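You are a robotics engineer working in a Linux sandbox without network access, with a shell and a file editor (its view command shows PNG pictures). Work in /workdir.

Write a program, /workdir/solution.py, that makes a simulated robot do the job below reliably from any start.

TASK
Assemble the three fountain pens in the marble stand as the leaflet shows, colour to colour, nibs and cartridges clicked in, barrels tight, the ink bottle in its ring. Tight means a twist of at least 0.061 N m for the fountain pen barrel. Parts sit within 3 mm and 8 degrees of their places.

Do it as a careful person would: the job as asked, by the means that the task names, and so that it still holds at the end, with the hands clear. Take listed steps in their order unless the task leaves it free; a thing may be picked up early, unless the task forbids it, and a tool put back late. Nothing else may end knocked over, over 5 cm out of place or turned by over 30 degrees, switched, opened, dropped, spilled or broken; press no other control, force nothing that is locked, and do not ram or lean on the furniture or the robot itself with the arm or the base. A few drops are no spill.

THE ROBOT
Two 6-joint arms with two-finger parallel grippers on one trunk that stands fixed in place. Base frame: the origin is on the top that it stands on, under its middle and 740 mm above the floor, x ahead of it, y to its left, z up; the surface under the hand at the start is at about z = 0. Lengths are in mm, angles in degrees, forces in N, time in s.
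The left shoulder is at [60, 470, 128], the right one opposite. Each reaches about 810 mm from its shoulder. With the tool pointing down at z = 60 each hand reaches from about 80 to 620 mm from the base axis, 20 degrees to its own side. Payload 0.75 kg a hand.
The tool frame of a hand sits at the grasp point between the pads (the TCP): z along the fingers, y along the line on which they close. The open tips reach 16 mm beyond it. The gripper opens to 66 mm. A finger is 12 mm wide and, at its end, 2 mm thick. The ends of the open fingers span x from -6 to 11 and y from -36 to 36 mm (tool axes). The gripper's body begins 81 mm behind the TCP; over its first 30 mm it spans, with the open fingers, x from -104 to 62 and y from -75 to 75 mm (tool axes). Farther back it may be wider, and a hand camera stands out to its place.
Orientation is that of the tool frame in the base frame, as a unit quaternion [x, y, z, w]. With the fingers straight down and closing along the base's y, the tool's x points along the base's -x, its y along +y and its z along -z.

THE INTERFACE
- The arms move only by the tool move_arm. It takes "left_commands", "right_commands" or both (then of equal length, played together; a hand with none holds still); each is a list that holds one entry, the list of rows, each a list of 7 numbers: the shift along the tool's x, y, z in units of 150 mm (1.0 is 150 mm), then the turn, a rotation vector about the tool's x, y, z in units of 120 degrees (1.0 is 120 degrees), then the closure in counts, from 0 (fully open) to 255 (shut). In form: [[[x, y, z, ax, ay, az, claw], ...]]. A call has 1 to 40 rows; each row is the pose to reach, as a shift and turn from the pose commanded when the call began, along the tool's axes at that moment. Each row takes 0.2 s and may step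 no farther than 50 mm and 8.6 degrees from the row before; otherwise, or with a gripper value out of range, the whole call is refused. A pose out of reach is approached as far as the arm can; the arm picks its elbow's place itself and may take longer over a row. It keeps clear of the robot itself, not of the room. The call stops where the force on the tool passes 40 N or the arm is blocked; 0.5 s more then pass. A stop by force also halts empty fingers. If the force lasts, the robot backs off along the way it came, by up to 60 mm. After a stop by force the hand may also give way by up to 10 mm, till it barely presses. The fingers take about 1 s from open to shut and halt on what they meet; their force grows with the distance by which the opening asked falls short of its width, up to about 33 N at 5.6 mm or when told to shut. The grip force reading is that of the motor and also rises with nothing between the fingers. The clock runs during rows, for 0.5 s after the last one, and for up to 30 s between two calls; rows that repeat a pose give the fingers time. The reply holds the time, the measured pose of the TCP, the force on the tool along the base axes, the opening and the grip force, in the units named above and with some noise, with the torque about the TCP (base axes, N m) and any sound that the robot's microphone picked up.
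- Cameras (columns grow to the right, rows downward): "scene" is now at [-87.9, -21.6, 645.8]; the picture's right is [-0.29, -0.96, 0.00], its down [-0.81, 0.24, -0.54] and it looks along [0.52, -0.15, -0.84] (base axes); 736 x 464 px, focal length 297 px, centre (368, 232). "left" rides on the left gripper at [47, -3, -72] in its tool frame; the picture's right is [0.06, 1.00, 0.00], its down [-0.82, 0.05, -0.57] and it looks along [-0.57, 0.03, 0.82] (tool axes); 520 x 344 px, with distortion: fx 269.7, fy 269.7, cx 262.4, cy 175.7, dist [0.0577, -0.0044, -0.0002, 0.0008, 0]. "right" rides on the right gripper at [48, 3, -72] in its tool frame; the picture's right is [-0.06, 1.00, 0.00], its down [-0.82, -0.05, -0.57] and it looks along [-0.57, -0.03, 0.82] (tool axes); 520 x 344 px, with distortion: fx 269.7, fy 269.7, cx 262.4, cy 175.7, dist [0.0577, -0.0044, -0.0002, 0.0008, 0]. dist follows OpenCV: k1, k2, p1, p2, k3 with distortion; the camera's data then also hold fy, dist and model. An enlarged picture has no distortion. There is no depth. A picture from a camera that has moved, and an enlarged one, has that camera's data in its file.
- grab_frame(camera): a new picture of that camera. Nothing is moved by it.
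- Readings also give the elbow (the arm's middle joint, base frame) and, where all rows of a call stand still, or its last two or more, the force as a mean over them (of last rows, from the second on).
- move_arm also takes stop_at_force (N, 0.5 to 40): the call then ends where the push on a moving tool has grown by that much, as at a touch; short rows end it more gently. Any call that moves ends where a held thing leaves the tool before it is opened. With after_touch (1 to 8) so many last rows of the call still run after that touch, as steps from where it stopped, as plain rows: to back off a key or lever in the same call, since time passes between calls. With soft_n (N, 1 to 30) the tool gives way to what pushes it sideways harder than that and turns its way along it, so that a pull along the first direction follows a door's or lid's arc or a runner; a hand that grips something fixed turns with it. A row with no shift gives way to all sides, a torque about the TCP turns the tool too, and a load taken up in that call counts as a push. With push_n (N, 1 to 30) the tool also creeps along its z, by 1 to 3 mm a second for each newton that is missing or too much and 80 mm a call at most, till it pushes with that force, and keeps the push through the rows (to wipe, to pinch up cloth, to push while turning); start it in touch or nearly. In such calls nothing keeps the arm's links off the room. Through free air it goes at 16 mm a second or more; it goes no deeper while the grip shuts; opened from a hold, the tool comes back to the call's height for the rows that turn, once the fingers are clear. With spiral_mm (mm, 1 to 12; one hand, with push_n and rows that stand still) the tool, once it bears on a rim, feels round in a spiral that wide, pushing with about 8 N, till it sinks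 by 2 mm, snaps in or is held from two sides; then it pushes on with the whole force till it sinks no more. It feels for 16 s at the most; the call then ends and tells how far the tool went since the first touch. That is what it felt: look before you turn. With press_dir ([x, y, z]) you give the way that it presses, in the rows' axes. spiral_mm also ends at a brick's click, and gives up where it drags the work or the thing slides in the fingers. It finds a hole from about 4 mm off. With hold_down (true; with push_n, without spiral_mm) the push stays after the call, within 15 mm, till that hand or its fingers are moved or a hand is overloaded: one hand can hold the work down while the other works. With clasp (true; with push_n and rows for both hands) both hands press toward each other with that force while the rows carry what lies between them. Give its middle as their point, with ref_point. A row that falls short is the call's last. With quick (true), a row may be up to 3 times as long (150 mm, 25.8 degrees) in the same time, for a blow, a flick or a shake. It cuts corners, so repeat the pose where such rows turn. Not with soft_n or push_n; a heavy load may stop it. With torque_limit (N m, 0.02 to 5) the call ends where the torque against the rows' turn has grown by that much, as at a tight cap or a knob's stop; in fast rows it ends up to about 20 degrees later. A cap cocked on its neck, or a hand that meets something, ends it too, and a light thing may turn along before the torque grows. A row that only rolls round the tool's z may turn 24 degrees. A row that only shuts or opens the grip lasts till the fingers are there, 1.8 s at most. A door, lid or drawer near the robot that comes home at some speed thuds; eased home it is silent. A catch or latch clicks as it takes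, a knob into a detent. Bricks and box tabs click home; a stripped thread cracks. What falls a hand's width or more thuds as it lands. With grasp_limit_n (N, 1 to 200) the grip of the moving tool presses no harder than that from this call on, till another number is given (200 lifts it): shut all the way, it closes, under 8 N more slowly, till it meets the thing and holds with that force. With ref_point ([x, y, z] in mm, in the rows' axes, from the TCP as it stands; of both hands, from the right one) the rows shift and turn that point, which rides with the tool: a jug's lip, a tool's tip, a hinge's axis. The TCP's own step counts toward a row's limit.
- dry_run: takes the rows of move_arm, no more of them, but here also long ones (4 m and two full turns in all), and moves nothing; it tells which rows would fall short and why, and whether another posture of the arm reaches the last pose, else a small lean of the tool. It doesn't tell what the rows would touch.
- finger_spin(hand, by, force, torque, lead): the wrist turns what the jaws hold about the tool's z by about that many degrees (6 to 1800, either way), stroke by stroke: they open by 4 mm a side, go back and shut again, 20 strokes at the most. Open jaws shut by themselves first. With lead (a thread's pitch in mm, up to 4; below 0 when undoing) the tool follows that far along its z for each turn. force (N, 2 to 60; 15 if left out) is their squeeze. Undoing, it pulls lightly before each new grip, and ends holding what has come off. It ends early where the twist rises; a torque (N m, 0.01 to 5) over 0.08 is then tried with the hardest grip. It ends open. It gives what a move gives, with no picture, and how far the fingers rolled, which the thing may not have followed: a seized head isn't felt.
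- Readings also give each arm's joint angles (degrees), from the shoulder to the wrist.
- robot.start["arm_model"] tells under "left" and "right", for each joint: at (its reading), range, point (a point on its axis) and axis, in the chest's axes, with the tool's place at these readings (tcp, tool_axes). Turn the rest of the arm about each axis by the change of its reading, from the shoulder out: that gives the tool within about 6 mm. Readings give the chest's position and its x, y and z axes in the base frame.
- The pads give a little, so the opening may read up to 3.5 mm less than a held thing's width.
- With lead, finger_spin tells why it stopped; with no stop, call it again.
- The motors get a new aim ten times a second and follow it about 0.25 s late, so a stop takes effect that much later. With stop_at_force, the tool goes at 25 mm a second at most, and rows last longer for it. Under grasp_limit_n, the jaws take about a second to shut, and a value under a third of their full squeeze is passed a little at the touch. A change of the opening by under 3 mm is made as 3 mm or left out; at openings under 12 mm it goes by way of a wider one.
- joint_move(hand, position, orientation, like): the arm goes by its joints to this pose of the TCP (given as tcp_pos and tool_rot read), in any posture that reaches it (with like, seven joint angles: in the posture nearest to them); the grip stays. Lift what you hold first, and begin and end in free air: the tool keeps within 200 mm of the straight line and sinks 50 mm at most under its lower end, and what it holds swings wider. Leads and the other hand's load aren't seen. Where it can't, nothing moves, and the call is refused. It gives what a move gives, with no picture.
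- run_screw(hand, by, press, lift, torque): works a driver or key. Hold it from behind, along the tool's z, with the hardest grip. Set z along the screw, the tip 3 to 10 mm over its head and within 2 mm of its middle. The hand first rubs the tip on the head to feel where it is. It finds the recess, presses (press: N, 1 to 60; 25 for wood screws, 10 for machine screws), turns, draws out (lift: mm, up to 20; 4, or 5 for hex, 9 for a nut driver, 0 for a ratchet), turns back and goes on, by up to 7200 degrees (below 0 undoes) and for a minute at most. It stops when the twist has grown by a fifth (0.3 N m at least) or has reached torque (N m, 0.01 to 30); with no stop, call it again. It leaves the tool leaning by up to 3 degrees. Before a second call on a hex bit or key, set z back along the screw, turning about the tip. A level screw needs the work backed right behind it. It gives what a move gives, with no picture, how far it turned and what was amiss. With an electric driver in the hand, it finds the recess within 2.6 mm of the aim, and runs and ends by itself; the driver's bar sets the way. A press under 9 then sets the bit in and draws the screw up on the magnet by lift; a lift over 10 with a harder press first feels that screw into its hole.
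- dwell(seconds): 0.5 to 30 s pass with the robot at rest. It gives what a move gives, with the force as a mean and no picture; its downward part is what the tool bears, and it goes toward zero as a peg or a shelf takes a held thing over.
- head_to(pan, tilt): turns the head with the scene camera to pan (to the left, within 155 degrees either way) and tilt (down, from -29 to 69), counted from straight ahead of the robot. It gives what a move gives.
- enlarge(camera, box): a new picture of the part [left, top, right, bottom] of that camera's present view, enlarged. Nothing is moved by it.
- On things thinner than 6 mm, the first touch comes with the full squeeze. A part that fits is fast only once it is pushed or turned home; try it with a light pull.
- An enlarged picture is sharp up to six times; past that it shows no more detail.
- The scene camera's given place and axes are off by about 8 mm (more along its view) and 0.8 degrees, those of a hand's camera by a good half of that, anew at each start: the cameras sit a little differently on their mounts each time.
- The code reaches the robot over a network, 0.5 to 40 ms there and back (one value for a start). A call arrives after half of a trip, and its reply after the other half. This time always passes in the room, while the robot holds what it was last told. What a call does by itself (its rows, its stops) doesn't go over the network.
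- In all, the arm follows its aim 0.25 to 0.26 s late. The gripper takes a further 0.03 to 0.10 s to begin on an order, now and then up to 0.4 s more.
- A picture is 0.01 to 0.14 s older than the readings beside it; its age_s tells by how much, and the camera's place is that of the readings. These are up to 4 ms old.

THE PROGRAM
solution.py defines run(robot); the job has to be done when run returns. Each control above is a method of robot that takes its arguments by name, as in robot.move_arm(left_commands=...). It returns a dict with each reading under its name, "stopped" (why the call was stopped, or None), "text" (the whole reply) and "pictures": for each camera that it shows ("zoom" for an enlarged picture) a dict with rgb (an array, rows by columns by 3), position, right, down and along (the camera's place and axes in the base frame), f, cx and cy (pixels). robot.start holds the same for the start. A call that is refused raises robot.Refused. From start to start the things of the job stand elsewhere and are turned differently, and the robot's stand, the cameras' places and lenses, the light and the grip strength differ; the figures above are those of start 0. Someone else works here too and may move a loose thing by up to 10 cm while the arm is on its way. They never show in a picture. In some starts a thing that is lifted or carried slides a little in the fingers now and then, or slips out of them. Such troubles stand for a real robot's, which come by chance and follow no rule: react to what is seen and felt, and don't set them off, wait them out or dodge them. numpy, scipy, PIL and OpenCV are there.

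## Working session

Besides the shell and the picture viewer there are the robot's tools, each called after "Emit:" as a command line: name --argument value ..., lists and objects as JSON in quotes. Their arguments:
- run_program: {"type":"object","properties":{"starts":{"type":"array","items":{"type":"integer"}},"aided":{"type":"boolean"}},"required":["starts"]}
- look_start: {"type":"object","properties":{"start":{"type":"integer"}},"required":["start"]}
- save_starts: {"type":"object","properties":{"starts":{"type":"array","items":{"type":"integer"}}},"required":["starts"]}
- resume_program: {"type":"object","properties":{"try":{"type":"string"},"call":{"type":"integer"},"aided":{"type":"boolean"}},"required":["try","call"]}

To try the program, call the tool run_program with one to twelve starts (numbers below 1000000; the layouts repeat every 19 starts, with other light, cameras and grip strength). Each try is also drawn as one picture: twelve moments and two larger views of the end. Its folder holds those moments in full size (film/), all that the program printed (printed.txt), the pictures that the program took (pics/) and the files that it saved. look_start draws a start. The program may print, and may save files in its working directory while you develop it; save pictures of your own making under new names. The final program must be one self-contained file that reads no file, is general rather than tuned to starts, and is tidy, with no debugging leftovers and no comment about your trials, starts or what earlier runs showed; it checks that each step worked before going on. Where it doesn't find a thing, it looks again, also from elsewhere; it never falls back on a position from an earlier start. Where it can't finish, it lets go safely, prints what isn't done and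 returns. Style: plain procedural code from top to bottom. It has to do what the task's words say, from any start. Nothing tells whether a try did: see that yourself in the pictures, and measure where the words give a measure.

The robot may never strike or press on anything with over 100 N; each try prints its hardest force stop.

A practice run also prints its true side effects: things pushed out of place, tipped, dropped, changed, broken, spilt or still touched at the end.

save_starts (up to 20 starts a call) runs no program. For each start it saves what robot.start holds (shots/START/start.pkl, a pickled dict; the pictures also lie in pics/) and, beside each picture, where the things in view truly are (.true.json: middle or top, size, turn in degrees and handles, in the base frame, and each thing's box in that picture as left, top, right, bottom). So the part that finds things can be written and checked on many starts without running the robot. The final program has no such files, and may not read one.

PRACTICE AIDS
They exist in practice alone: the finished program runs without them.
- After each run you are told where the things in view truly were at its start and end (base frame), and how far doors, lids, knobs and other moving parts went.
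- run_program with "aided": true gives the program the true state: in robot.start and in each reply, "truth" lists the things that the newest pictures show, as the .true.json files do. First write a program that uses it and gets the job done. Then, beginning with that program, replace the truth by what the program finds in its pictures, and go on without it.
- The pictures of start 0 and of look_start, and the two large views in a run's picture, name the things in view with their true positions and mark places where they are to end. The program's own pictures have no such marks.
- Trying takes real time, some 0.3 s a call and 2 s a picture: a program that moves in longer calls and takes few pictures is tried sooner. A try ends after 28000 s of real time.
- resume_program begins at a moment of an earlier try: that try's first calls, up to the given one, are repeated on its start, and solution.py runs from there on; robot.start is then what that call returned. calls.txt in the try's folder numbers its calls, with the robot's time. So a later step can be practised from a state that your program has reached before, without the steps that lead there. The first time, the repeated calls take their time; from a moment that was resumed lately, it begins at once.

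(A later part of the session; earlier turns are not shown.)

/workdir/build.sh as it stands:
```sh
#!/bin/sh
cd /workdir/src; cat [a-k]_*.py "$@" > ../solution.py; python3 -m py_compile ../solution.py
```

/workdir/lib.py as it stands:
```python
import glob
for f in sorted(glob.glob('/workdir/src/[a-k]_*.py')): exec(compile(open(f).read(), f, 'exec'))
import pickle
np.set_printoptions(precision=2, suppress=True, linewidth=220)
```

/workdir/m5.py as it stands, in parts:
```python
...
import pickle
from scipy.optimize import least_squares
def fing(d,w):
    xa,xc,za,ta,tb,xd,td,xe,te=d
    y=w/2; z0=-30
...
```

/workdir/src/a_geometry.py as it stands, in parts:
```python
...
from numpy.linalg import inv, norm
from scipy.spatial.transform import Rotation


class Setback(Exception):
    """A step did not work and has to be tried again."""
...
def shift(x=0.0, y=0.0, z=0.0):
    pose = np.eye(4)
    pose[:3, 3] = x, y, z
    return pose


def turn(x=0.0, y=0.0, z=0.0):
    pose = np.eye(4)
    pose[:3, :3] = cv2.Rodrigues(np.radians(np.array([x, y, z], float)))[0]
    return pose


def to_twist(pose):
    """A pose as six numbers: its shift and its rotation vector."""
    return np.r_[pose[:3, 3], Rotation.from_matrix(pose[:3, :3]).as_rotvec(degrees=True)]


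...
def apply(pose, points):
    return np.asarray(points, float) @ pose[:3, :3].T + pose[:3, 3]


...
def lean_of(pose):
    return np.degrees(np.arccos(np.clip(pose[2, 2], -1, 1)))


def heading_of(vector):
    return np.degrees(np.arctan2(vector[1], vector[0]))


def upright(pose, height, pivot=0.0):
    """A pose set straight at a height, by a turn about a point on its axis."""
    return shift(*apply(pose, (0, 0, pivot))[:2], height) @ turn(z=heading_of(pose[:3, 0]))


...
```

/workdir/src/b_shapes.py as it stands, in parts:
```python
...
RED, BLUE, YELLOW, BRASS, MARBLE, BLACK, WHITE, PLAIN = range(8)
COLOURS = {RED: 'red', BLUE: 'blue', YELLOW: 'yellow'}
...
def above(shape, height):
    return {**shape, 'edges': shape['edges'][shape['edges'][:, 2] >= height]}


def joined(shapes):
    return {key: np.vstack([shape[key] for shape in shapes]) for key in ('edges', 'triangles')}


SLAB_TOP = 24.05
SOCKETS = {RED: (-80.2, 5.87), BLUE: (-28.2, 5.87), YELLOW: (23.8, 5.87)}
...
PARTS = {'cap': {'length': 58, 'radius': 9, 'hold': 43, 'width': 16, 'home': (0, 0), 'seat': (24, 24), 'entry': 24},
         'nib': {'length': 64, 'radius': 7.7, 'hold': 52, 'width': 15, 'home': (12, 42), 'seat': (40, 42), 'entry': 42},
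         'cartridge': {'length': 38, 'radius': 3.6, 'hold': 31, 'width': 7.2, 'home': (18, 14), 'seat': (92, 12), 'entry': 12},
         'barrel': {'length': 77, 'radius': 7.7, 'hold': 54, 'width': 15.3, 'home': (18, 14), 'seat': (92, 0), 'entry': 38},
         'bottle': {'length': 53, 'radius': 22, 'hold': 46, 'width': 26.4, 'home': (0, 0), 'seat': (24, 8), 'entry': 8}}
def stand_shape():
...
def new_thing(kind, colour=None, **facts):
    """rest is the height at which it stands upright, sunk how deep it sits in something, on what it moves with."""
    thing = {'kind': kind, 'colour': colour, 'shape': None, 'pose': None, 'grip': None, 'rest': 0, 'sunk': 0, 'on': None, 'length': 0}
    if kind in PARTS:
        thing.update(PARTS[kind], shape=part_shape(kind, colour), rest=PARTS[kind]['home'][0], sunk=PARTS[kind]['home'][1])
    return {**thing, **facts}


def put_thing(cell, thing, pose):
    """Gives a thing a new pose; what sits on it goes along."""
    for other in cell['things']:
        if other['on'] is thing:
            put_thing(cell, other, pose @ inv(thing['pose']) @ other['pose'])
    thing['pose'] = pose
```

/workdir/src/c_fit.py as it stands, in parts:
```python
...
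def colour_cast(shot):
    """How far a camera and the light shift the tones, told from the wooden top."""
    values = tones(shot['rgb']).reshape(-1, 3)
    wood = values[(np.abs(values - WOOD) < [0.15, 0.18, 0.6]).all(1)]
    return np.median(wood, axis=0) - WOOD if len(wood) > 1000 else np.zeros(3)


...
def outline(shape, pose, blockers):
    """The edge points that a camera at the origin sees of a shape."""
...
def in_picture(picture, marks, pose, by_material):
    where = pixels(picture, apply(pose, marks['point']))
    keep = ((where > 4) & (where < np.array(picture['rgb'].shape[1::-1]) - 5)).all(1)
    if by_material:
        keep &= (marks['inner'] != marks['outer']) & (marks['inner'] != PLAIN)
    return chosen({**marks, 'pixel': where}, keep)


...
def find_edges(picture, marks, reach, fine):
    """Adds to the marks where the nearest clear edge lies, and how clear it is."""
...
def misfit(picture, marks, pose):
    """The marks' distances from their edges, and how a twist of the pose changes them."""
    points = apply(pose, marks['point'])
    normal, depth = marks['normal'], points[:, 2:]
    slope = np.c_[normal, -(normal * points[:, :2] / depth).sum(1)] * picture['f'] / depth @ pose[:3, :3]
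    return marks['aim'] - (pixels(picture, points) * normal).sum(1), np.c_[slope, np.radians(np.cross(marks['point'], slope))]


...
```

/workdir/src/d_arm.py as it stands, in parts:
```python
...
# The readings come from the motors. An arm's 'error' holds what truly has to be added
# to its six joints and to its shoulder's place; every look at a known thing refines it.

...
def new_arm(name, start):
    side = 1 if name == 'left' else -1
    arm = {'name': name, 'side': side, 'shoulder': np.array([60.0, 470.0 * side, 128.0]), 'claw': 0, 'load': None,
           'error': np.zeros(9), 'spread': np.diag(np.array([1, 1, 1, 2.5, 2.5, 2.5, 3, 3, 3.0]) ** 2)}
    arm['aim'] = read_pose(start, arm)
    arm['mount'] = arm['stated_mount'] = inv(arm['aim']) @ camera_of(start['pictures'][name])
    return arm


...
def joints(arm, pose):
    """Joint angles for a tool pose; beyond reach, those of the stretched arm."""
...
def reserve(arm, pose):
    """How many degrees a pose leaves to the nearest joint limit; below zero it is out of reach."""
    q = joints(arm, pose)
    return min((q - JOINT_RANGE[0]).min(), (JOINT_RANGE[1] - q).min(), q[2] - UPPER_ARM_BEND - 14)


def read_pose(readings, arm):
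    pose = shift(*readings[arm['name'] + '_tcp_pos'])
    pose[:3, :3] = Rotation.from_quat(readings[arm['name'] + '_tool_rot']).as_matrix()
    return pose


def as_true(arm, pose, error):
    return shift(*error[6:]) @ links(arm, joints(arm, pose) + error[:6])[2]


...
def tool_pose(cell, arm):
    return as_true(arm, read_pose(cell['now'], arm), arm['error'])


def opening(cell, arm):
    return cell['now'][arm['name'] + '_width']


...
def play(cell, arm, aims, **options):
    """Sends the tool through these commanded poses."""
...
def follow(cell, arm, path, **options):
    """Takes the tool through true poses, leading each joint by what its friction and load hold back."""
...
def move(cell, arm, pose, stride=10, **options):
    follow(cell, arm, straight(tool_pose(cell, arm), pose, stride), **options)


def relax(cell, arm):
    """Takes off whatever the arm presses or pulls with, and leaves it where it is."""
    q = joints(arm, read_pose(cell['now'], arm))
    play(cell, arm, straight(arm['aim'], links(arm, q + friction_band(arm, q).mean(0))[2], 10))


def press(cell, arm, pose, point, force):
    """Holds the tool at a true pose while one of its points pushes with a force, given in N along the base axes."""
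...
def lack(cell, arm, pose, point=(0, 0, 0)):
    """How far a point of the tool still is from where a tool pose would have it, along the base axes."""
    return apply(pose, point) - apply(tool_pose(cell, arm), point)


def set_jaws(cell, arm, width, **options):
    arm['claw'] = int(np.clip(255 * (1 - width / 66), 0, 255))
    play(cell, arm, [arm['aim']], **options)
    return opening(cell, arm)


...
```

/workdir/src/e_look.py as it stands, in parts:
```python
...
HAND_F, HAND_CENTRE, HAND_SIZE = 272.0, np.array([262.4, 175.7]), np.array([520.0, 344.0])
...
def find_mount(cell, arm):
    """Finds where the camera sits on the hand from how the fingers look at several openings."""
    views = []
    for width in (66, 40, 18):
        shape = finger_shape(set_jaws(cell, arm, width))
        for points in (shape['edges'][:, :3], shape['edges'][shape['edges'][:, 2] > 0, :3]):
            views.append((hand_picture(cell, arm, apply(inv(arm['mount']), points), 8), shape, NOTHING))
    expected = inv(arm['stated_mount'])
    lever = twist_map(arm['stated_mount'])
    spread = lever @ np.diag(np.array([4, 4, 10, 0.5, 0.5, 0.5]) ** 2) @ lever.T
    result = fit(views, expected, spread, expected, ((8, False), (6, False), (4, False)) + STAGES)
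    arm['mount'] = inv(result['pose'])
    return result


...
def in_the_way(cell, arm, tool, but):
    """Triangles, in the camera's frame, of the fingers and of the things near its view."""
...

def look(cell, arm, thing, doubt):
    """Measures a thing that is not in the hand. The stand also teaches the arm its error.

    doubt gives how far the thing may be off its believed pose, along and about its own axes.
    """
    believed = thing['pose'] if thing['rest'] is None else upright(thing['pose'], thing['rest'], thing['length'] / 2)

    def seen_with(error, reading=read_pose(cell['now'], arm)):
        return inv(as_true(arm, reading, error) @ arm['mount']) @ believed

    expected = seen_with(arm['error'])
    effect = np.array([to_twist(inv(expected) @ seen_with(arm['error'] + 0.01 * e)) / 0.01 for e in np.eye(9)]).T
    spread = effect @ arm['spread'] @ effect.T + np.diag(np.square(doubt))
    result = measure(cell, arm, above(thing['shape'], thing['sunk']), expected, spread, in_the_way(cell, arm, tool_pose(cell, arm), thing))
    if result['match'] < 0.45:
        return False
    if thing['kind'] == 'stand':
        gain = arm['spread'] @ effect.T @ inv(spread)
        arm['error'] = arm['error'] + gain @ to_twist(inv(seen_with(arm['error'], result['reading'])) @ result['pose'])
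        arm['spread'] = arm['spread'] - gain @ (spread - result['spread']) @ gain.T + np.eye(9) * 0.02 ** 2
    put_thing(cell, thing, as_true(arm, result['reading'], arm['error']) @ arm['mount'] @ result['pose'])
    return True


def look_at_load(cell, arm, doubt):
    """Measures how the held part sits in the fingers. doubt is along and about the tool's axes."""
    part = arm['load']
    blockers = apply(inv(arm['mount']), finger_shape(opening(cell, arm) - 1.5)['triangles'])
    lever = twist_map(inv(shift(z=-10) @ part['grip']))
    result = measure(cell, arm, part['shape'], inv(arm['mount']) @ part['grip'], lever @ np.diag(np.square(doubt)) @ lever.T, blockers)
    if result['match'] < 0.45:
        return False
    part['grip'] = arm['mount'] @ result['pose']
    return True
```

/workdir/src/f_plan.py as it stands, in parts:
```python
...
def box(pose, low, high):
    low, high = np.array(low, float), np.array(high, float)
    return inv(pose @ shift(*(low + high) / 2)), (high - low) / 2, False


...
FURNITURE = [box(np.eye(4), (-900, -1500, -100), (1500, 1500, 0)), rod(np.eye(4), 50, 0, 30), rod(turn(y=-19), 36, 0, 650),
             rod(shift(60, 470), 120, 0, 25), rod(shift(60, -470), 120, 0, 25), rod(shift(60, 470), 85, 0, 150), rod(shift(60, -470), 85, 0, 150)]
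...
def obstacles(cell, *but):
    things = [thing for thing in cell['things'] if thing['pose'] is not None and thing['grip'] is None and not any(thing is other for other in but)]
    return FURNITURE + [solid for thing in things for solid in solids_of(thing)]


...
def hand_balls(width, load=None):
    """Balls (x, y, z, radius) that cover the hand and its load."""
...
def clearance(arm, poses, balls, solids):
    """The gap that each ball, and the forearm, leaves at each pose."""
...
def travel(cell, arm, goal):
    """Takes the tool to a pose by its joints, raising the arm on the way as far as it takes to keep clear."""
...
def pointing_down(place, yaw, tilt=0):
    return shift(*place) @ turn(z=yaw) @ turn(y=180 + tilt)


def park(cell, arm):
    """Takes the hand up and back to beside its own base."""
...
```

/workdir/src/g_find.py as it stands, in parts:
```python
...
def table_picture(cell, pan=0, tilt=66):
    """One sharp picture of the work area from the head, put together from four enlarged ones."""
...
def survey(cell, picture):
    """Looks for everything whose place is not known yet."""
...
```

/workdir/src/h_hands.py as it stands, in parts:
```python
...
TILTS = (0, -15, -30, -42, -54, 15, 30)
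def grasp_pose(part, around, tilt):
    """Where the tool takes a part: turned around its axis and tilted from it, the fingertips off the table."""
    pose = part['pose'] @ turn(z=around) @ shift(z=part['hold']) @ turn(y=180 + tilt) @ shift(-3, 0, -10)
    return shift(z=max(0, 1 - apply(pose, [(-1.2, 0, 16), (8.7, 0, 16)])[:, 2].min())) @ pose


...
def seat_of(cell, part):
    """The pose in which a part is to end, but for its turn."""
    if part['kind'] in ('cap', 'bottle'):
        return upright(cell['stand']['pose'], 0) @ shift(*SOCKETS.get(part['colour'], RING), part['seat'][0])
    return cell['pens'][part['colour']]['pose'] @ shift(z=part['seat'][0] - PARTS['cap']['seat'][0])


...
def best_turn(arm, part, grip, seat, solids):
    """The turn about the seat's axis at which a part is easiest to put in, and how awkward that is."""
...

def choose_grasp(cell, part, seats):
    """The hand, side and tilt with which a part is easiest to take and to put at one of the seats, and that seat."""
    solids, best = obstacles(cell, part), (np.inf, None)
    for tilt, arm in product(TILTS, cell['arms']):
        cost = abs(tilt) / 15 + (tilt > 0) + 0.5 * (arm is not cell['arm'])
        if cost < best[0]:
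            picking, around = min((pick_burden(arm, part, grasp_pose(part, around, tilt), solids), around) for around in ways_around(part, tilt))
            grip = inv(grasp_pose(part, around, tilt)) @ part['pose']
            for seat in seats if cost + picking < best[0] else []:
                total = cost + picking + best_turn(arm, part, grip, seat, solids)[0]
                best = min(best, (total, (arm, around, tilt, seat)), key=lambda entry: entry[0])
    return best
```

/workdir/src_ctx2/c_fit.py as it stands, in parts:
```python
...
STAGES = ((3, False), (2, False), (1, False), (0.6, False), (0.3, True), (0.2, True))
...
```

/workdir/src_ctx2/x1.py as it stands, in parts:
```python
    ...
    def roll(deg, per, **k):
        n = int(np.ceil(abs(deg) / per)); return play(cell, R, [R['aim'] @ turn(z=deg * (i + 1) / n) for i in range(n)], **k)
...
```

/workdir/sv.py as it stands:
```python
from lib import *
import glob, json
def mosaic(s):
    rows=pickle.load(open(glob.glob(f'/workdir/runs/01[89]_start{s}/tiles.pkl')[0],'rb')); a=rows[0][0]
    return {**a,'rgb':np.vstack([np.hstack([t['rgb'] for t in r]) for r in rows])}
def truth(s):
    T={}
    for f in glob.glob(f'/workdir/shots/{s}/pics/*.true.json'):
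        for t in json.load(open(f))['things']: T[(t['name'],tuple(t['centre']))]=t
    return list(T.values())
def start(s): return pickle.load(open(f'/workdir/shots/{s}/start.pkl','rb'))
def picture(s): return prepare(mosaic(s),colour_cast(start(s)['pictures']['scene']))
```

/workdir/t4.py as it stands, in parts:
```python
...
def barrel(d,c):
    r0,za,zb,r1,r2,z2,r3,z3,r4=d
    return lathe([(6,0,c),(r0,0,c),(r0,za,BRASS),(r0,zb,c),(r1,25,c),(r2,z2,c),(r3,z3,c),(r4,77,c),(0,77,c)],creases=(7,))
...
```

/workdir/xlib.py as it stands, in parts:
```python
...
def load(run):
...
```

View /workdir/runs/001_start0/pics/001_zoom.png

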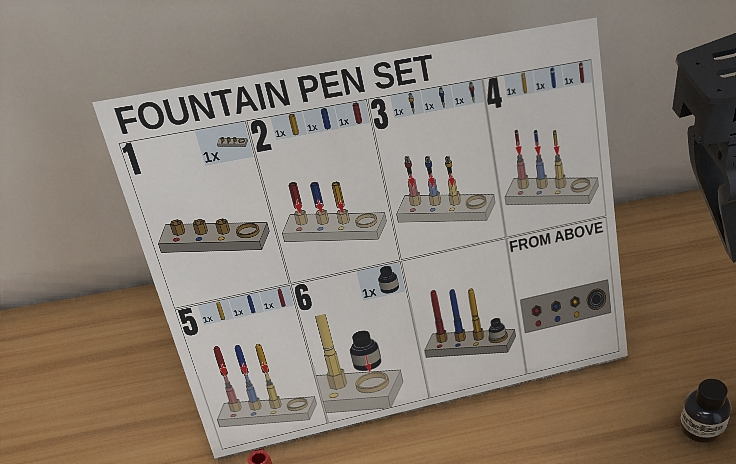

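```bash
cd /workdir && cp -r src src_ctx3 && python3 - <<'E'
import re
def sub(f,a,b):
    s=open(f).read(); assert s.count(a)==1,(f,a,s.count(a)); open(f,'w').write(s.replace(a,b))
sub('src/a_geometry.py',"from scipy.spatial.transform import Rotation\n","from scipy.optimize import least_squares\nfrom scipy.spatial.transform import Rotation\n")
sub('src/d_arm.py',"""'claw': 0, 'load': None,
           'error': np.zeros(9), 'spread': np.diag(np.array([1, 1, 1, 2.5, 2.5, 2.5, 3, 3, 3.0]) ** 2)}""","""'claw': 0, 'load': None,
           'error': np.zeros(9), 'ready': False}""")
sub('src/d_arm.py',"to its six joints and to its shoulder's place; every look at a known thing refines it.","to its six joints and to its shoulder's place.")
s=open('src/e_look.py').read()
i=s.index('def look(cell'); j=s.index('def look_at_load')
s=s[:i]+'''def look(cell, arm, thing, doubt):
    """Measures a thing that is not in the hand. doubt is how far it may be off, along and about its own axes."""
    tool = tool_pose(cell, arm)
    expected = inv(tool @ arm['mount']) @ thing['pose']
    result = measure(cell, arm, above(thing['shape'], thing['sunk']), expected, np.diag(np.square(doubt)), in_the_way(cell, arm, tool, thing))
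    if result['match'] < 0.45:
        cell['missing'] = thing
        raise Setback(f'the {name_of(thing)} is not where it was')
    put_thing(cell, thing, as_true(arm, result['reading'], arm['error']) @ arm['mount'] @ result['pose'])
    return result


'''+s[j:]
s=s.replace("""    if result['match'] < 0.45:
        return False
    part['grip'] = arm['mount'] @ result['pose']
    return True
""","""    if result['match'] < 0.45:
        raise Setback('it does not sit in the fingers as it did')
    part['grip'] = arm['mount'] @ result['pose']
""")
s=s.replace("""    arm['mount'] = inv(result['pose'])
    return result
""","""    arm['mount'] = inv(result['pose'])
""")
open('src/e_look.py','w').write(s)
sub('src/b_shapes.py','def put_thing(','''def name_of(thing):
    return f"{COLOURS.get(thing['colour'], '')} {thing['kind']}".strip()


def put_thing(''')
sub('src/f_plan.py',"""    return FURNITURE + [solid for thing""","""    unseen = [box(np.eye(4), (430, -900, 0), (900, 900, 270)), box(np.eye(4), (0, -900, 0), (900, 900, 100))]
    return FURNITURE + unseen * (not things) + [solid for thing""")
sub('src/h_hands.py',"upright(cell['stand']['pose'], 0) @ shift(","cell['stand']['pose'] @ shift(")
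E
cat > src/i_ready.py <<'E'
# ---------------------------------------------------------------- getting a hand ready

def stand_views(cell, arm):
    """Four poses, as unlike each other as the arm allows, from which its camera sees the stand."""
    stand, balls, solids = cell['stand']['pose'], hand_balls(66), obstacles(cell)
    heading, views = heading_of(stand[:3, 3] - arm['shoulder']), []
    for distance, tilts in ((125, (5, -20)), (125, (-35,)), (190, (-20, -35)), (260, (-35, -45))):
        if len(views) < 10:
            poses = [pointing_down(apply(stand, (x, 0, SLAB_TOP)), heading + yaw, tilt) @ shift(30, 0, -distance)
                     for x, yaw, tilt in product((-45, 0, 45), (-70, -35, 0, 35, 70), tilts)]
            views += [pose for pose in poses if reserve(arm, pose) > 6 and clearance(arm, [pose], balls, solids).min() > 35]
    if len(views) < 4:
        raise Setback(f"the {arm['name']} hand cannot get a view of the stand")
    best = [min(views, key=lambda pose: np.abs(joints(arm, pose)[3::2]).sum())]
    while len(best) < 4:
        best.append(max(views, key=lambda pose: min(norm(to_twist(inv(other) @ pose)) for other in best)))
    return best


def calibrate(cell, arm):
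    """Finds the arm's error: with it, the stand lies flat on the table and at one place in all views."""
    stand, sights = cell['stand'], []
    first, doubt = upright(stand['pose'], 0), (14, 14, 9, 3, 3, 4)
    scatter = np.diag(np.square([0.4, 0.4, 0.5, 0.25, 0.2, 0.2]))

    def stand_at(unknown):
        return first @ shift(*unknown[9:11]) @ turn(z=unknown[11])

    def misses(unknown):
        found = [unknown / [1, 1, 1, 2.5, 2.5, 2.5, 3, 3, 3, 10, 10, 2]]
        for sight in sights:
            seen = as_true(arm, sight['reading'], unknown[:9]) @ arm['mount'] @ sight['pose']
            found.append(np.linalg.solve(np.linalg.cholesky(sight['spread'] + scatter), to_twist(inv(stand_at(unknown)) @ seen)))
        return np.concatenate(found)

    set_jaws(cell, arm, 66)
    for view in stand_views(cell, arm):
        travel(cell, arm, view)
        sights.append(look(cell, arm, stand, doubt))
        solution = least_squares(misses, np.zeros(12))
        arm['error'], doubt = solution.x[:9], (6, 6, 4, 2, 2, 2)
        put_thing(cell, stand, stand_at(solution.x))
    if np.abs(solution.fun[12:]).max() > 6:
        raise Setback('the views of the stand disagree')
    return stand['pose'][:3, 3] - first[:3, 3]


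def make_ready(cell, arm):
    """Clears the other arm away. Before an arm's first work, measures its camera and its joints."""
    cell['arm'] = arm
    for other in cell['arms']:
        if other is not arm:
            park(cell, other)
    if arm['ready']:
        return
    park(cell, arm)
    find_mount(cell, arm)
    offset = calibrate(cell, arm)
    if not any(other['ready'] for other in cell['arms']):
        cell['head error'] = offset
        for thing in cell['things']:
            if thing is not cell['stand'] and thing['on'] is None and thing['pose'] is not None:
                put_thing(cell, thing, shift(*offset) @ thing['pose'])
    arm['ready'] = True


E
cat > src/j_work.py <<'E'
# ---------------------------------------------------------------- taking a part

def settle(cell, arm, pose, point=(0, 0, 0), within=0.35):
    """Moves to a pose, and again until a point of the tool is as near to its place sideways as asked."""
    for _ in range(4):
        move(cell, arm, pose, 8)
        if norm(lack(cell, arm, pose, point)[:2]) < within:
            break


def go_and_see(cell, arm, part, grasp):
    """Goes to where the hand sees a part from 50 mm short of the grasp, and measures it."""
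    set_jaws(cell, arm, part['width'] + 36)
    travel(cell, arm, grasp @ shift(z=-50))
    before = part['pose']
    look(cell, arm, part, (8, 8, 3, 2, 2, 30 if part['kind'] == 'cap' else 1))
    if part['on'] and part['on']['kind'] == 'holder':
        after, part['pose'] = part['pose'], before
        put_thing(cell, part['on'], shift(*(after - before)[:2, 3]) @ part['on']['pose'])
        part['pose'] = after


def close_in(cell, arm, part, grasp_of):
    """Brings the open fingers around a part, with a close look on the way."""
    set_jaws(cell, arm, part['width'] + 18)
    travel(cell, arm, grasp_of() @ shift(z=-42))
    move(cell, arm, grasp_of() @ shift(z=-24), 8)
    look(cell, arm, part, (1.5, 1.5, 1.5, 1.5, 1.5, 3 if part['kind'] == 'cap' else 0.5))
    move(cell, arm, grasp_of() @ shift(z=-8), 6)
    if norm(lack(cell, arm, grasp_of() @ shift(z=-8))) > 5:
        raise Setback('something is in the way of the fingers')
    settle(cell, arm, grasp_of(), within=0.5)


def shut_on(cell, arm, part, force):
    if not part['width'] - 3.5 < set_jaws(cell, arm, 0, grasp_limit_n=force) < part['width'] + 2:
        raise Setback('the fingers did not close on it')


def fetch(cell, part):
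    """Takes a part and lifts it clear."""
    plan = choose_grasp(cell, part, [seat_of(cell, part)])[1]
    if plan is None:
        raise Setback('no hand can take it to its place')
    arm, around, tilt, _ = plan
    make_ready(cell, arm)
    go_and_see(cell, arm, part, grasp_pose(part, around, tilt))
    plan = choose_grasp(cell, part, [seat_of(cell, part)], [arm])[1]
    if plan is None:
        raise Setback(f"the {arm['name']} hand cannot take it to its place")
    _, around, tilt, _ = plan
    close_in(cell, arm, part, lambda: grasp_pose(part, around, tilt))
    part['grip'] = inv(grasp_pose(part, around, tilt)) @ part['pose']
    off = apply(inv(tool_pose(cell, arm)), grasp_pose(part, around, tilt)[:3, 3])
    part['grip'], arm['load'] = shift(off[0], 0, off[2]) @ part['grip'], part
    shut_on(cell, arm, part, 200)
    move(cell, arm, shift(z=part['sunk'] + 12) @ tool_pose(cell, arm), 5)
    part.update(on=None, sunk=0)


# ---------------------------------------------------------------- putting a part in

def side_view(cell, arm, target, hover):
    """A pose beside the hovering one from which the load hides the least of the target."""
    part, solids = arm['load'], obstacles(cell)
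    balls = hand_balls(opening(cell, arm), part)
    frame = {'f': HAND_F, 'centre': HAND_CENTRE, 'rgb': np.empty((344, 520, 0))}
    mouth = apply(hover @ part['grip'], (0, 0, 0))

    def worth(pose):
        if reserve(arm, pose) < 2 or clearance(arm, [pose], balls, solids).min() < 5:
            return -1
        seen = inv(pose @ arm['mount']) @ target['pose']
        marks = in_picture(frame, outline(above(target['shape'], target['sunk']), seen, in_the_way(cell, arm, pose, target)), seen, False)
        near = norm(apply(target['pose'], marks['point']) - mouth, axis=1) < 45
        return marks['weight'] @ (0.2 + near) / (1 + norm(pose[:3, 3] - hover[:3, 3]) / 150)

    offsets = [shift(z=4)] + [turn(z=yaw) @ shift(radius, 0, 4) @ turn(z=-yaw) for radius in (16, 26) for yaw in range(0, 360, 45)]
    return max((offset @ hover for offset in offsets), key=worth)


def height_over(cell, arm, seat):
    return (inv(seat) @ tool_pose(cell, arm) @ arm['load']['grip'])[2, 3]


def lower(cell, arm, seat):
    """Lowers the load onto its seat in small steps, as far as it goes without force. Gives how high it stays."""
    part = arm['load']
    for height in np.r_[np.arange(part['entry'] + 2, 0, -3.5), 0, -2]:
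        move(cell, arm, seat @ shift(z=height) @ inv(part['grip']), 2)
        if height_over(cell, arm, seat) - height > 3.5:
            break
    return height_over(cell, arm, seat)


def push(cell, arm, seat, force):
    """Pushes the load straight toward its seat."""
    grip = arm['load']['grip']
    press(cell, arm, seat @ shift(z=height_over(cell, arm, seat)) @ inv(grip), grip[:3, 3], -force * seat[:3, 2])


def click_in(cell, arm, seat):
    """Pushes harder and harder until the load is heard to snap in."""
    before = cell['snaps']
    for force in (8, 12, 16, 20, 25):
        push(cell, arm, seat, force)
        if cell['snaps'] > before:
            return True
    return False


def let_go(cell, arm):
    """Takes off the push, opens the fingers and draws them back."""
    part = arm['load']
    relax(cell, arm)
    part['pose'], part['grip'], arm['load'] = tool_pose(cell, arm) @ part['grip'], None, None
    set_jaws(cell, arm, part['width'] + 14)
    move(cell, arm, tool_pose(cell, arm) @ shift(z=-35), 7)


def put_in(cell, arm):
    """Carries the load to its seat and puts it in."""
    part = arm['load']
    target = cell['stand'] if part['kind'] in ('cap', 'bottle') else cell['pens'][part['colour']]
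    put_thing(cell, target, upright(target['pose'], target['rest'], target['length']))
    look_at_load(cell, arm, (2, 0.5, 2, 1.5, 4, 2))
    cost, yaw = best_turn(arm, part, part['grip'], seat_of(cell, part), obstacles(cell))
    if cost == np.inf:
        raise Setback('the hand cannot reach its place')

    def seat():
        return seat_of(cell, part) @ turn(z=yaw)

    def hover(height):
        return seat() @ shift(z=part['entry'] + height) @ inv(part['grip'])

    view = side_view(cell, arm, target, hover(8))
    travel(cell, arm, shift(z=20) @ view)
    move(cell, arm, view)
    look(cell, arm, target, (4, 4, 2, 1, 1, 2))
    look_at_load(cell, arm, (2, 0.5, 2, 1.5, 4, 2))
    move(cell, arm, hover(9))
    settle(cell, arm, hover(5), part['grip'][:3, 3])
    snaps = cell['snaps']
    height = lower(cell, arm, seat())
    if height > (7 if part['kind'] in ('nib', 'cartridge', 'barrel') else 3.5):
        relax(cell, arm)
        raise Setback(f'it stuck {height:.0f} mm above its seat')
    if part['kind'] in ('nib', 'cartridge') and cell['snaps'] == snaps and not click_in(cell, arm, seat()):
        relax(cell, arm)
        raise Setback('it did not click in')
    let_go(cell, arm)
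    part.update(on=target, rest=part['seat'][0], sunk=part['seat'][1])
    if part['kind'] == 'cap':
        cell['pens'][part['colour']] = part
    if part['kind'] in ('nib', 'cartridge'):
        rise = part['seat'][0] - target['rest']
        target.update(shape=joined([target['shape'], placed(part['shape'], shift(z=rise))]), length=rise + part['length'])
        cell['things'] = [thing for thing in cell['things'] if thing is not part]


# ---------------------------------------------------------------- screwing a barrel on

def twist(cell, arm, angle):
    """Rolls the hand, and gives the torque that it then holds about the barrel's axis."""
    count = int(abs(angle) / (8 if angle > 0 else 22)) + 1
    aims = [arm['aim'] @ shift(z=max(0, angle) / 360 * k / count) @ turn(z=angle * k / count) for k in range(1, count + 1)]
    play(cell, arm, aims + aims[-1:] * 6 * (angle > 0))
    return cell['now'][arm['name'] + '_torque'][2]


def tighten(cell, barrel):
    """Turns a barrel from above, stroke by stroke, until the fingers slip on it with a torque well over the one asked."""
    def grasp_of(arm):
        pose = barrel['pose'] @ shift(z=barrel['hold'] + 10) @ turn(y=180)
        return pose @ turn(z=-150 - joints(arm, pose)[5])

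    def room(arm):
        return min(reserve(arm, grasp_of(arm) @ shift(z=-42)), 12) + (arm is cell['arm'])

    put_thing(cell, barrel, upright(barrel['pose'], barrel['pose'][2, 3], barrel['length'] / 2))
    arm = max(cell['arms'], key=room)
    if room(arm) < 0:
        raise Setback('no hand reaches it from above')
    make_ready(cell, arm)
    go_and_see(cell, arm, barrel, grasp_of(arm))
    close_in(cell, arm, barrel, lambda: grasp_of(arm))
    torques = []
    for _ in range(7):
        shut_on(cell, arm, barrel, 20)
        torques.append(twist(cell, arm, 300))
        set_jaws(cell, arm, barrel['width'] + 12)
        if torques[-1] - min(torques) > 0.085:
            break
        twist(cell, arm, -300)
    move(cell, arm, tool_pose(cell, arm) @ shift(z=-40), 7)
    if torques[-1] - min(torques) <= 0.085:
        raise Setback('it did not come tight')


E
cat > src/k_job.py <<'E'
# ---------------------------------------------------------------- the job

def new_cell(robot):
    start = robot.start
    parts = [new_thing(kind, colour) for kind in ('cap', 'nib', 'cartridge', 'barrel') for colour in COLOURS] + [new_thing('bottle', BLACK)]
    stand, leaflet = new_thing('stand', shape=stand_shape()), new_thing('leaflet')
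    return {'robot': robot, 'now': start, 'arms': [new_arm(name, start) for name in ('left', 'right')], 'arm': None,
            'stand': stand, 'leaflet': leaflet, 'parts': parts, 'things': [stand, leaflet, *parts], 'pens': {}, 'missing': None,
            'cast': {camera: colour_cast(shot) for camera, shot in start['pictures'].items()}, 'head error': np.zeros(3), 'snaps': 0}


def recover(cell, part):
    arm = cell['arm']
    if arm['load'] and opening(cell, arm) < 0.5 * part['width']:
        raise Setback('lost')
    move(cell, arm, shift(z=45) @ tool_pose(cell, arm), 7)


def assemble(cell, part):
    placed = False
    for _ in range(3):
        try:
            if not placed:
                if part['grip'] is None:
                    fetch(cell, part)
                put_in(cell, cell['arm'])
                placed = True
            if part['kind'] == 'barrel':
                tighten(cell, part)
            return True
        except Setback as setback:
            print(f'{name_of(part)}: {setback}')
            recover(cell, part)
    return False


def run(robot):
    cell = new_cell(robot)
    survey(cell, table_picture(cell))
    for part in cell['parts']:
        if not assemble(cell, part):
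            print('not done', name_of(part))
            break
    for arm in cell['arms']:
        park(cell, arm)
E
python3 - <<'E'
def sub(f,a,b):
    s=open(f).read(); assert s.count(a)==1,(f,a,s.count(a)); open(f,'w').write(s.replace(a,b))
sub('/workdir/src/h_hands.py',"def choose_grasp(cell, part, seats):","def choose_grasp(cell, part, seats, arms=None):")
sub('/workdir/src/h_hands.py',"product(TILTS, cell['arms'])","product(TILTS, arms or cell['arms'])")
E
cat > src/dbg.py <<'E'


# ---- development aids
import pickle, time, os, traceback
np.set_printoptions(precision=1, suppress=True, linewidth=220)
DBG = {'n': 0, 'log': [], 'm': 0, 'truth': None, 'cell': None, 'pics': [], 'last': None, 'out': open('trace.txt', 'w'), 't0': time.time()}
def say(*a): print('[%d]' % DBG['n'], *a, file=DBG['out'], flush=True)
_fit = fit
def fit(views, expected, spread, start, stages=STAGES):
    r = _fit(views, expected, spread, start, stages); r['view'] = views[-1]; return r
def draw(r, name):
    picture, shape, blockers = r['view']
    im = np.clip(picture['rgb'], 0, 255).astype(np.uint8).copy()
    m = in_picture(picture, outline(shape, r['pose'], blockers), r['pose'], False)
    if len(m['point']):
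        m = find_edges(picture, m, 2, True); miss = misfit(picture, m, r['pose'])[0]
        for p, ok in zip(m['pixel'], (np.abs(miss) < 1) & (m['clear'] > .3)):
            cv2.circle(im, (int(p[0] * 8), int(p[1] * 8)), 5, (0, 255, 0) if ok else (255, 0, 255), -1, cv2.LINE_AA, 3)
    for c, w in (((255, 255, 255), 3), ((0, 0, 0), 1)): cv2.putText(im, '%s c%d m%.2f L%d' % (name, DBG['n'], r['match'], r['length']), (4, 16), 0, .5, c, w)
    cv2.imwrite('fit_%s.jpg' % name, im[:, :, ::-1])
class Spy:
    def __init__(s, robot): s.r = robot; s.start = robot.start; s.Refused = robot.Refused; DBG['truth'] = robot.start.get('truth')
    def __getattr__(s, name):
        def call(**k):
            c = DBG['cell']; aims = {a['name']: a['aim'] for a in c['arms']}
            r = getattr(s.r, name)(**k); DBG['n'] += 1
            if 'truth' in r: DBG['truth'] = r['truth']
            DBG['log'].append(dict(name=name, args=k, aims=aims, r={a: b for a, b in r.items() if a not in ('pictures', 'truth')}))
            if r.get('stopped'): say('   STOP: %s' % r['stopped'])
            for l in r['text'].split('\n'):
                if l.startswith('heard'): say('   ', l)
            return r
        return call
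def true_of(thing, pose):
    T = DBG['truth']
    if not T: return ''
    T = T['things'] if isinstance(T, dict) else T
    c = [t for t in T if {'cap': 'pen cap'}.get(thing['kind'], thing['kind']) in t['name']]
    if not c: return ''
    mid = apply(pose, (0, 0, PARTS.get(thing['kind'], {'length': 48})['length'] / 2))
    t = min(c, key=lambda t: norm(np.array(t['centre']) - mid)); return 'est-true %s tilt %s' % (mid - t['centre'], t['tilt'])
def save(tag):
    pickle.dump({k: v for k, v in DBG['cell'].items() if k not in ('robot', 'now')}, open('cell_%s.pkl' % tag, 'wb')); say('saved', tag)
_prepare = prepare
def prepare(shot, cast):
    DBG['pics'].append((shot, cast)); return _prepare(shot, cast)
_measure = measure
def measure(cell, arm, shape, expected, spread, blockers):
    DBG['pics'] = []; r = _measure(cell, arm, shape, expected, spread, blockers); DBG['m'] += 1; DBG['last'] = r
    if 'view' in r:
        draw(r, '%03d' % DBG['m']); t = DBG['thing']
        pickle.dump(dict(kind=t['kind'], colour=t['colour'], length=t['length'], sunk=t['sunk'], held=t is arm['load'], shots=DBG['pics'], expected=expected, spread=spread, blockers=blockers.astype(np.float32), result=r['pose'], match=r['match'], camera=tool_pose(cell, arm) @ arm['mount'], mount=arm['mount'], truth=DBG['truth']), open('m_%03d.pkl' % DBG['m'], 'wb'))
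    return r
_look = look
def look(cell, arm, thing, doubt, *a, **k):
    DBG['thing'] = thing; p = thing['pose']; h = (0, 0, thing['length'])
    try: return _look(cell, arm, thing, doubt, *a, **k)
    finally: say('  look #%d %s m%.2f moved %s lean %s yaw %.1f' % (DBG['m'], name_of(thing), DBG['last']['match'], apply(thing['pose'], h) - apply(p, h), np.degrees(thing['pose'][:2, 2]), to_twist(inv(p) @ thing['pose'])[5]), true_of(thing, thing['pose']))
_look_at_load = look_at_load
def look_at_load(cell, arm, *a, **k):
    t = DBG['thing'] = arm['load']; g = t['grip']
    try: return _look_at_load(cell, arm, *a, **k)
    finally: say('  load #%d m%.2f tip moved %s turn %s' % (DBG['m'], DBG['last']['match'], (t['grip'] - g)[:3, 3], to_twist(t['grip'] @ inv(g))[3:]), true_of(t, tool_pose(cell, arm) @ t['grip']))
def state(cell, arm):
    r = cell['now']; h = arm['name']; return 'F %s w %.1f g %.0f' % (np.array(r[h + '_force']), r[h + '_width'], r[h + '_grasp_force'])
def traced(name, after=None, before=None):
    f = globals()[name]
    def g(*a, **k):
        if before: say(name, before(*a, **k))
        r = f(*a, **k)
        if after: say('  ' + name, after(r, *a, **k))
        return r
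    globals()[name] = g
def at_seat(cell, arm, seat): return '%s %s' % (to_twist(inv(seat) @ tool_pose(cell, arm) @ arm['load']['grip']), state(cell, arm))
traced('assemble', before=lambda cell, part, *a: (save(name_of(part).replace(' ', '_')), '=== %s  t=%.0f real %.0f' % (name_of(part), cell['now']['clock'], time.time() - DBG['t0']))[1])
traced('choose_grasp', lambda r, *a: '%.1f' % r[0] + (' %s around %d tilt %d' % (r[1][0]['name'], r[1][1], r[1][2]) if r[1] else ''))
traced('calibrate', lambda r, cell, arm: '%s error %s offset %s mount %s' % (arm['name'], arm['error'], r, to_twist(inv(arm['stated_mount']) @ arm['mount'])))
traced('settle', lambda r, cell, arm, pose, point=(0, 0, 0), **k: lack(cell, arm, pose, point))
traced('shut_on', lambda r, cell, arm, *a: state(cell, arm))
traced('lower', lambda r, cell, arm, seat, *a: at_seat(cell, arm, seat))
traced('push', lambda r, cell, arm, seat, force: '%d N ' % force + at_seat(cell, arm, seat))
traced('twist', lambda r, cell, arm, angle: '%d: %.3f lead %.2f z %.1f %s' % (angle, r, joints(arm, arm['aim'])[5] - joints(arm, read_pose(cell['now'], arm))[5], tool_pose(cell, arm)[2, 3], state(cell, arm)))
_ls = least_squares
def least_squares(*a, **k):
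    r = _ls(*a, **k); say('    misses', np.abs(r.fun[12:]).reshape(-1, 6).max(1)); return r
_new_cell = new_cell
def new_cell(robot):
    DBG['cell'] = _new_cell(robot); return DBG['cell']
_print = print
def print(*a, **k):
    _print(*a, **k)
    if 'file' not in k: say('PRINT', *a)
_run = run
def run(robot):
    try: _run(Spy(robot))
    except Exception: print(traceback.format_exc()[-900:])
    finally: pickle.dump(DBG['log'], open('log.pkl', 'wb')); save('end'); say('end real %.0f' % (time.time() - DBG['t0']))
E
./build.sh dbg.py && cat > p2.py <<'E'
from sv import *
import sys,time
for s in range(19):
    cell=pickle.load(open(f'tmp/cell{s}.pkl','rb')); out=''; t0=time.time()
    for arm in cell['arms']:
        try: v=stand_views(cell,arm); out+=' %s lean %s'%(arm['name'][0],[int(180-lean_of(p)) for p in v])
        except Setback: out+=' %s none'%arm['name'][0]
    for c in COLOURS:
        r=[]
        for arm in cell['arms']:
            pose=cell['stand']['pose']@shift(*SOCKETS[c],95+64)@turn(y=180); pose=pose@turn(z=-joints(arm,pose)[5])
            r.append((int(reserve(arm,pose)),int(reserve(arm,pose@shift(z=-45)))))
        out+=' %s'%(max(r),)
    print(s,out,round(time.time()-t0,1))
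E
python3 p2.py
```

```text
0  l lean [20, 20, 20, 20] r lean [20, 20, 20, 5] (40, 32) (41, 33) (42, 34) 0.2
1  l lean [5, 20, 20, 20] r lean [5, 20, 20, 20] (34, 25) (25, 12) (34, 25) 0.1
2  l lean [5, 20, 20, 20] r lean [5, 20, 20, 5] (38, 29) (36, 27) (41, 32) 0.2
3  l lean [20, 20, 20, 5] r lean [20, 20, 20, 5] (37, 29) (35, 26) (31, 21) 0.2
4  l lean [5, 20, 20, 20] r lean [5, 20, 20, 20] (35, 27) (32, 23) (37, 29) 0.1
5  l lean [20, 20, 20, 20] r lean [5, 20, 20, 20] (33, 24) (33, 24) (33, 24) 0.1
6  l lean [5, 20, 20, 20] r lean [5, 20, 20, 20] (35, 27) (29, 20) (16, -4) 0.2
7  l lean [5, 20, 20, 20] r lean [5, 20, 20, 20] (38, 29) (33, 24) (31, 22) 0.2
8  l lean [5, 20, 20, 20] r lean [5, 20, 20, 20] (32, 23) (35, 26) (36, 28) 0.2
9  l lean [5, 20, 20, 20] r lean [5, 20, 20, 20] (-14, -14) (18, 0) (29, 19) 0.2
10  l lean [5, 20, 20, 20] r lean [20, 20, 20, 5] (30, 21) (23, 9) (6, -14) 0.2
11  l lean [5, 20, 20, 20] r lean [5, 20, 20, 20] (24, 10) (30, 21) (33, 24) 0.3
12  l lean [20, 35, 20, 35] r lean [5, 20, 20, 20] (42, 34) (41, 32) (38, 30) 0.1
13  l lean [20, 35, 45, 45] r lean [5, 20, 20, 5] (44, 36) (45, 36) (44, 35) 0.1
14  l lean [5, 20, 20, 20] r lean [5, 20, 20, 20] (38, 30) (36, 27) (32, 23) 0.1
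15  l lean [5, 20, 20, 20] r lean [20, 20, 20, 20] (40, 32) (36, 28) (29, 19) 0.1
16  l lean [20, 5, 5, 20] r lean [20, 20, 5, 20] (40, 32) (37, 29) (33, 24) 0.1
17  l lean [5, 20, 20, 20] r lean [5, 20, 20, 20] (36, 28) (29, 20) (35, 26) 0.1
18  l lean [5, 20, 20, 20] r lean [5, 20, 20, 20] (35, 27) (28, 16) (34, 25) 0.1
```

```bash
cd /workdir && python3 - <<'E'
s=open('src/j_work.py').read()
i=s.index('# ---------------------------------------------------------------- screwing')
s=s[:i]+'''# ---------------------------------------------------------------- screwing a barrel on

def turning_pose(barrel, angle, tilt):
    """Where the tool holds a barrel that it has turned clockwise by an angle."""
    return barrel['pose'] @ turn(z=-angle) @ shift(z=barrel['hold']) @ turn(y=180 + tilt) @ shift(z=-10)


def choose_stroke(cell, barrel):
    """The hand, tilt and angles of a long stroke round the barrel, as nearly from above as the arms reach."""
    balls, solids, best = hand_balls(barrel['width'] + 12), obstacles(cell, barrel), (0, None)
    for tilt, arm in product((0, -8, -16, -28), cell['arms']):
        poses = [turning_pose(barrel, angle, tilt) for angle in range(0, 360, 5)]
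        free = [min(reserve(arm, pose), reserve(arm, pose @ shift(z=-50)) + 6) > 10 for pose in poses] & (clearance(arm, poses, balls, solids).min(1) > 4)
        for first in range(72):
            count = np.r_[np.roll(free, -first)[:61], False].argmin()
            worth = count * (1 + tilt / 50) * (1.3 if arm is cell['arm'] else 1)
            if count > 10 and worth > best[0]:
                best = worth, (arm, tilt, 5 * np.arange(first, first + count))
    return best[1]


def twist(cell, arm, path):
    """Turns the hand along a path, and gives the torque that it then holds about its own axis."""
    follow(cell, arm, path)
    play(cell, arm, [arm['aim']] * 8)
    return -tool_pose(cell, arm)[:3, 2] @ cell['now'][arm['name'] + '_torque']


def tighten(cell, barrel):
    """Turns a barrel, stroke by stroke, until the fingers slip on it with a torque well over the one asked."""
    put_thing(cell, barrel, upright(barrel['pose'], barrel['pose'][2, 3], barrel['length'] / 2))
    plan = choose_stroke(cell, barrel)
    if plan is None:
        raise Setback('no hand can turn it')
    arm, tilt, angles = plan
    make_ready(cell, arm)
    go_and_see(cell, arm, barrel, turning_pose(barrel, angles[0], tilt))
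    close_in(cell, arm, barrel, lambda: turning_pose(barrel, angles[0], tilt))
    torques, span = [], angles[-1] - angles[0]
    for turned in range(0, 1900, span):
        path = [shift(z=-min(3, (turned + angle - angles[0]) / 360)) @ turning_pose(barrel, angle, tilt) for angle in angles]
        shut_on(cell, arm, barrel, 20)
        torques.append(twist(cell, arm, path))
        set_jaws(cell, arm, barrel['width'] + 12)
        if torques[-1] - min(torques) > 0.085:
            break
        follow(cell, arm, path[::-1])
        settle(cell, arm, path[0], within=0.6)
    move(cell, arm, tool_pose(cell, arm) @ shift(z=-40), 7)
    if torques[-1] - min(torques) <= 0.085:
        raise Setback('it did not come tight')


'''
open('src/j_work.py','w').write(s)
s=open('src/dbg.py').read()
s=s.replace("traced('twist', lambda r, cell, arm, angle: '%d: %.3f lead %.2f z %.1f %s' % (angle, r,","traced('choose_stroke', lambda r, *a: r and (r[0]['name'], r[1], r[2][-1] - r[2][0]))\ntraced('twist', lambda r, cell, arm, path: '%.3f lead %.2f z %.1f %s' % (r,")
open('src/dbg.py','w').write(s)
E
cat > p2.py <<'E'
from sv import *
import sys,time
for s in range(19):
    cell=pickle.load(open(f'tmp/cell{s}.pkl','rb')); out=''; t0=time.time(); cell['arm']=None
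    B=[p for p in cell['parts'] if p['kind']=='barrel']
    for b in B: b['pose']=cell['stand']['pose']@shift(*SOCKETS[b['colour']],95)
    for b in B:
        r=choose_stroke(cell,b); out+=' %s'%(r and (r[0]['name'][0], r[1], int(r[2][-1] - r[2][0])),)
    print(s,out,round(time.time()-t0,1))
E
python3 p2.py; ./build.sh dbg.py
```

```text
0  ('r', 0, 300) ('r', 0, 300) ('r', 0, 300) 2.2
1  ('l', 0, 300) ('l', 0, 300) ('r', 0, 300) 2.2
2  ('l', 0, 300) ('l', 0, 300) ('r', 0, 300) 2.5
3  ('r', 0, 300) ('r', 0, 300) ('r', 0, 300) 2.1
4  ('l', 0, 300) ('l', 0, 300) ('r', 0, 300) 2.2
5  ('r', 0, 300) ('r', 0, 300) ('r', 0, 300) 2.2
6  ('r', 0, 300) ('r', 0, 300) ('l', -8, 150) 2.2
7  ('l', 0, 300) ('l', 0, 300) ('r', 0, 300) 2.3
8  ('l', 0, 300) ('l', 0, 300) ('l', 0, 300) 2.2
9  ('r', -16, 120) ('r', -8, 155) ('r', 0, 300) 2.4
10  ('l', 0, 300) ('l', 0, 300) ('r', -16, 140) 2.2
11  ('r', 0, 300) ('r', 0, 300) ('l', 0, 300) 3.3
12  ('r', 0, 300) ('r', 0, 300) ('r', 0, 300) 4.1
13  ('r', -8, 300) ('r', 0, 300) ('r', 0, 300) 2.1
14  ('l', 0, 300) ('l', 0, 300) ('l', 0, 300) 2.8
15  ('l', 0, 300) ('l', 0, 300) ('l', 0, 300) 2.2
16  ('l', 0, 300) ('l', 0, 300) ('l', 0, 300) 2.2
17  ('l', 0, 300) ('l', 0, 300) ('r', 0, 300) 2.0
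18  ('l', 0, 300) ('l', 0, 300) ('r', 0, 300) 2.2
```

Emit:
run_program --starts '[14]' --aided true

```text
start 14: the program ran to its end; ended at 274 s after 168 calls; force stops 0; side effects: fp nib red is still touched; picture: runs/020_start14/film.png
truly, at the start (base frame, mm): marble pen stand middle [190.0, -10.0, 24.0], turned 21.0 degrees; fountain pen cap middle [172.0, 265.0, 29.0], turned -178.0 degrees; fountain pen cap middle [306.0, 356.0, 29.0], turned 78.0 degrees; fountain pen cap middle [112.0, 165.0, 29.0], turned -62.0 degrees; ink bottle middle [365.0, -297.0, 27.0], turned 157.0 degrees; nib section middle [327.0, 159.0, 44.0], turned 77.0 degrees; ink cartridge middle [143.0, -260.0, 37.0], turned 110.0 degrees; fountain pen barrel middle [181.0, -198.0, 57.0], turned 110.0 degrees; nib section middle [348.0, 246.0, 44.0], turned 77.0 degrees; ink cartridge middle [127.0, -218.0, 37.0], turned 110.0 degrees; fountain pen barrel middle [196.0, -240.0, 57.0], turned 110.0 degrees; nib section middle [338.0, 203.0, 44.0], turned 77.0 degrees; ink cartridge middle [112.0, -176.0, 37.0], turned 110.0 degrees; fountain pen barrel middle [165.0, -156.0, 57.0], turned 110.0 degrees; letter block middle [313.0, 565.0, 21.0], turned -90.0 degrees; thumb nut middle [405.0, 590.0, 7.0], turned 90.0 degrees
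truly, at the end (base frame, mm): marble pen stand middle [190.0, -10.0, 24.0], turned 21.0 degrees; fountain pen cap middle [113.0, -33.0, 53.0], turned -159.0 degrees; fountain pen cap middle [162.0, -15.0, 53.0], turned 81.0 degrees; fountain pen cap middle [211.0, 4.0, 53.0], turned -39.0 degrees; ink bottle middle [365.0, -297.0, 27.0], turned 157.0 degrees; nib section middle [228.0, 473.0, 297.0], turned 79.0 degrees; ink cartridge middle [143.0, -260.0, 37.0], turned 110.0 degrees; fountain pen barrel middle [181.0, -198.0, 57.0], turned 110.0 degrees; nib section middle [348.0, 246.0, 44.0], turned 77.0 degrees; ink cartridge middle [127.0, -218.0, 37.0], turned 110.0 degrees; fountain pen barrel middle [196.0, -240.0, 57.0], turned 110.0 degrees; nib section middle [338.0, 203.0, 44.0], turned 77.0 degrees; ink cartridge middle [112.0, -176.0, 37.0], turned 110.0 degrees; fountain pen barrel middle [165.0, -156.0, 57.0], turned 110.0 degrees; letter block middle [247.0, 515.0, 21.0], turned -90.0 degrees; letter block middle [247.0, 565.0, 21.0], turned -90.0 degrees
red nib: the red cap is not where it was
red nib: the red cap is not where it was
red nib: the red cap is not where it was
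not done red nib
```

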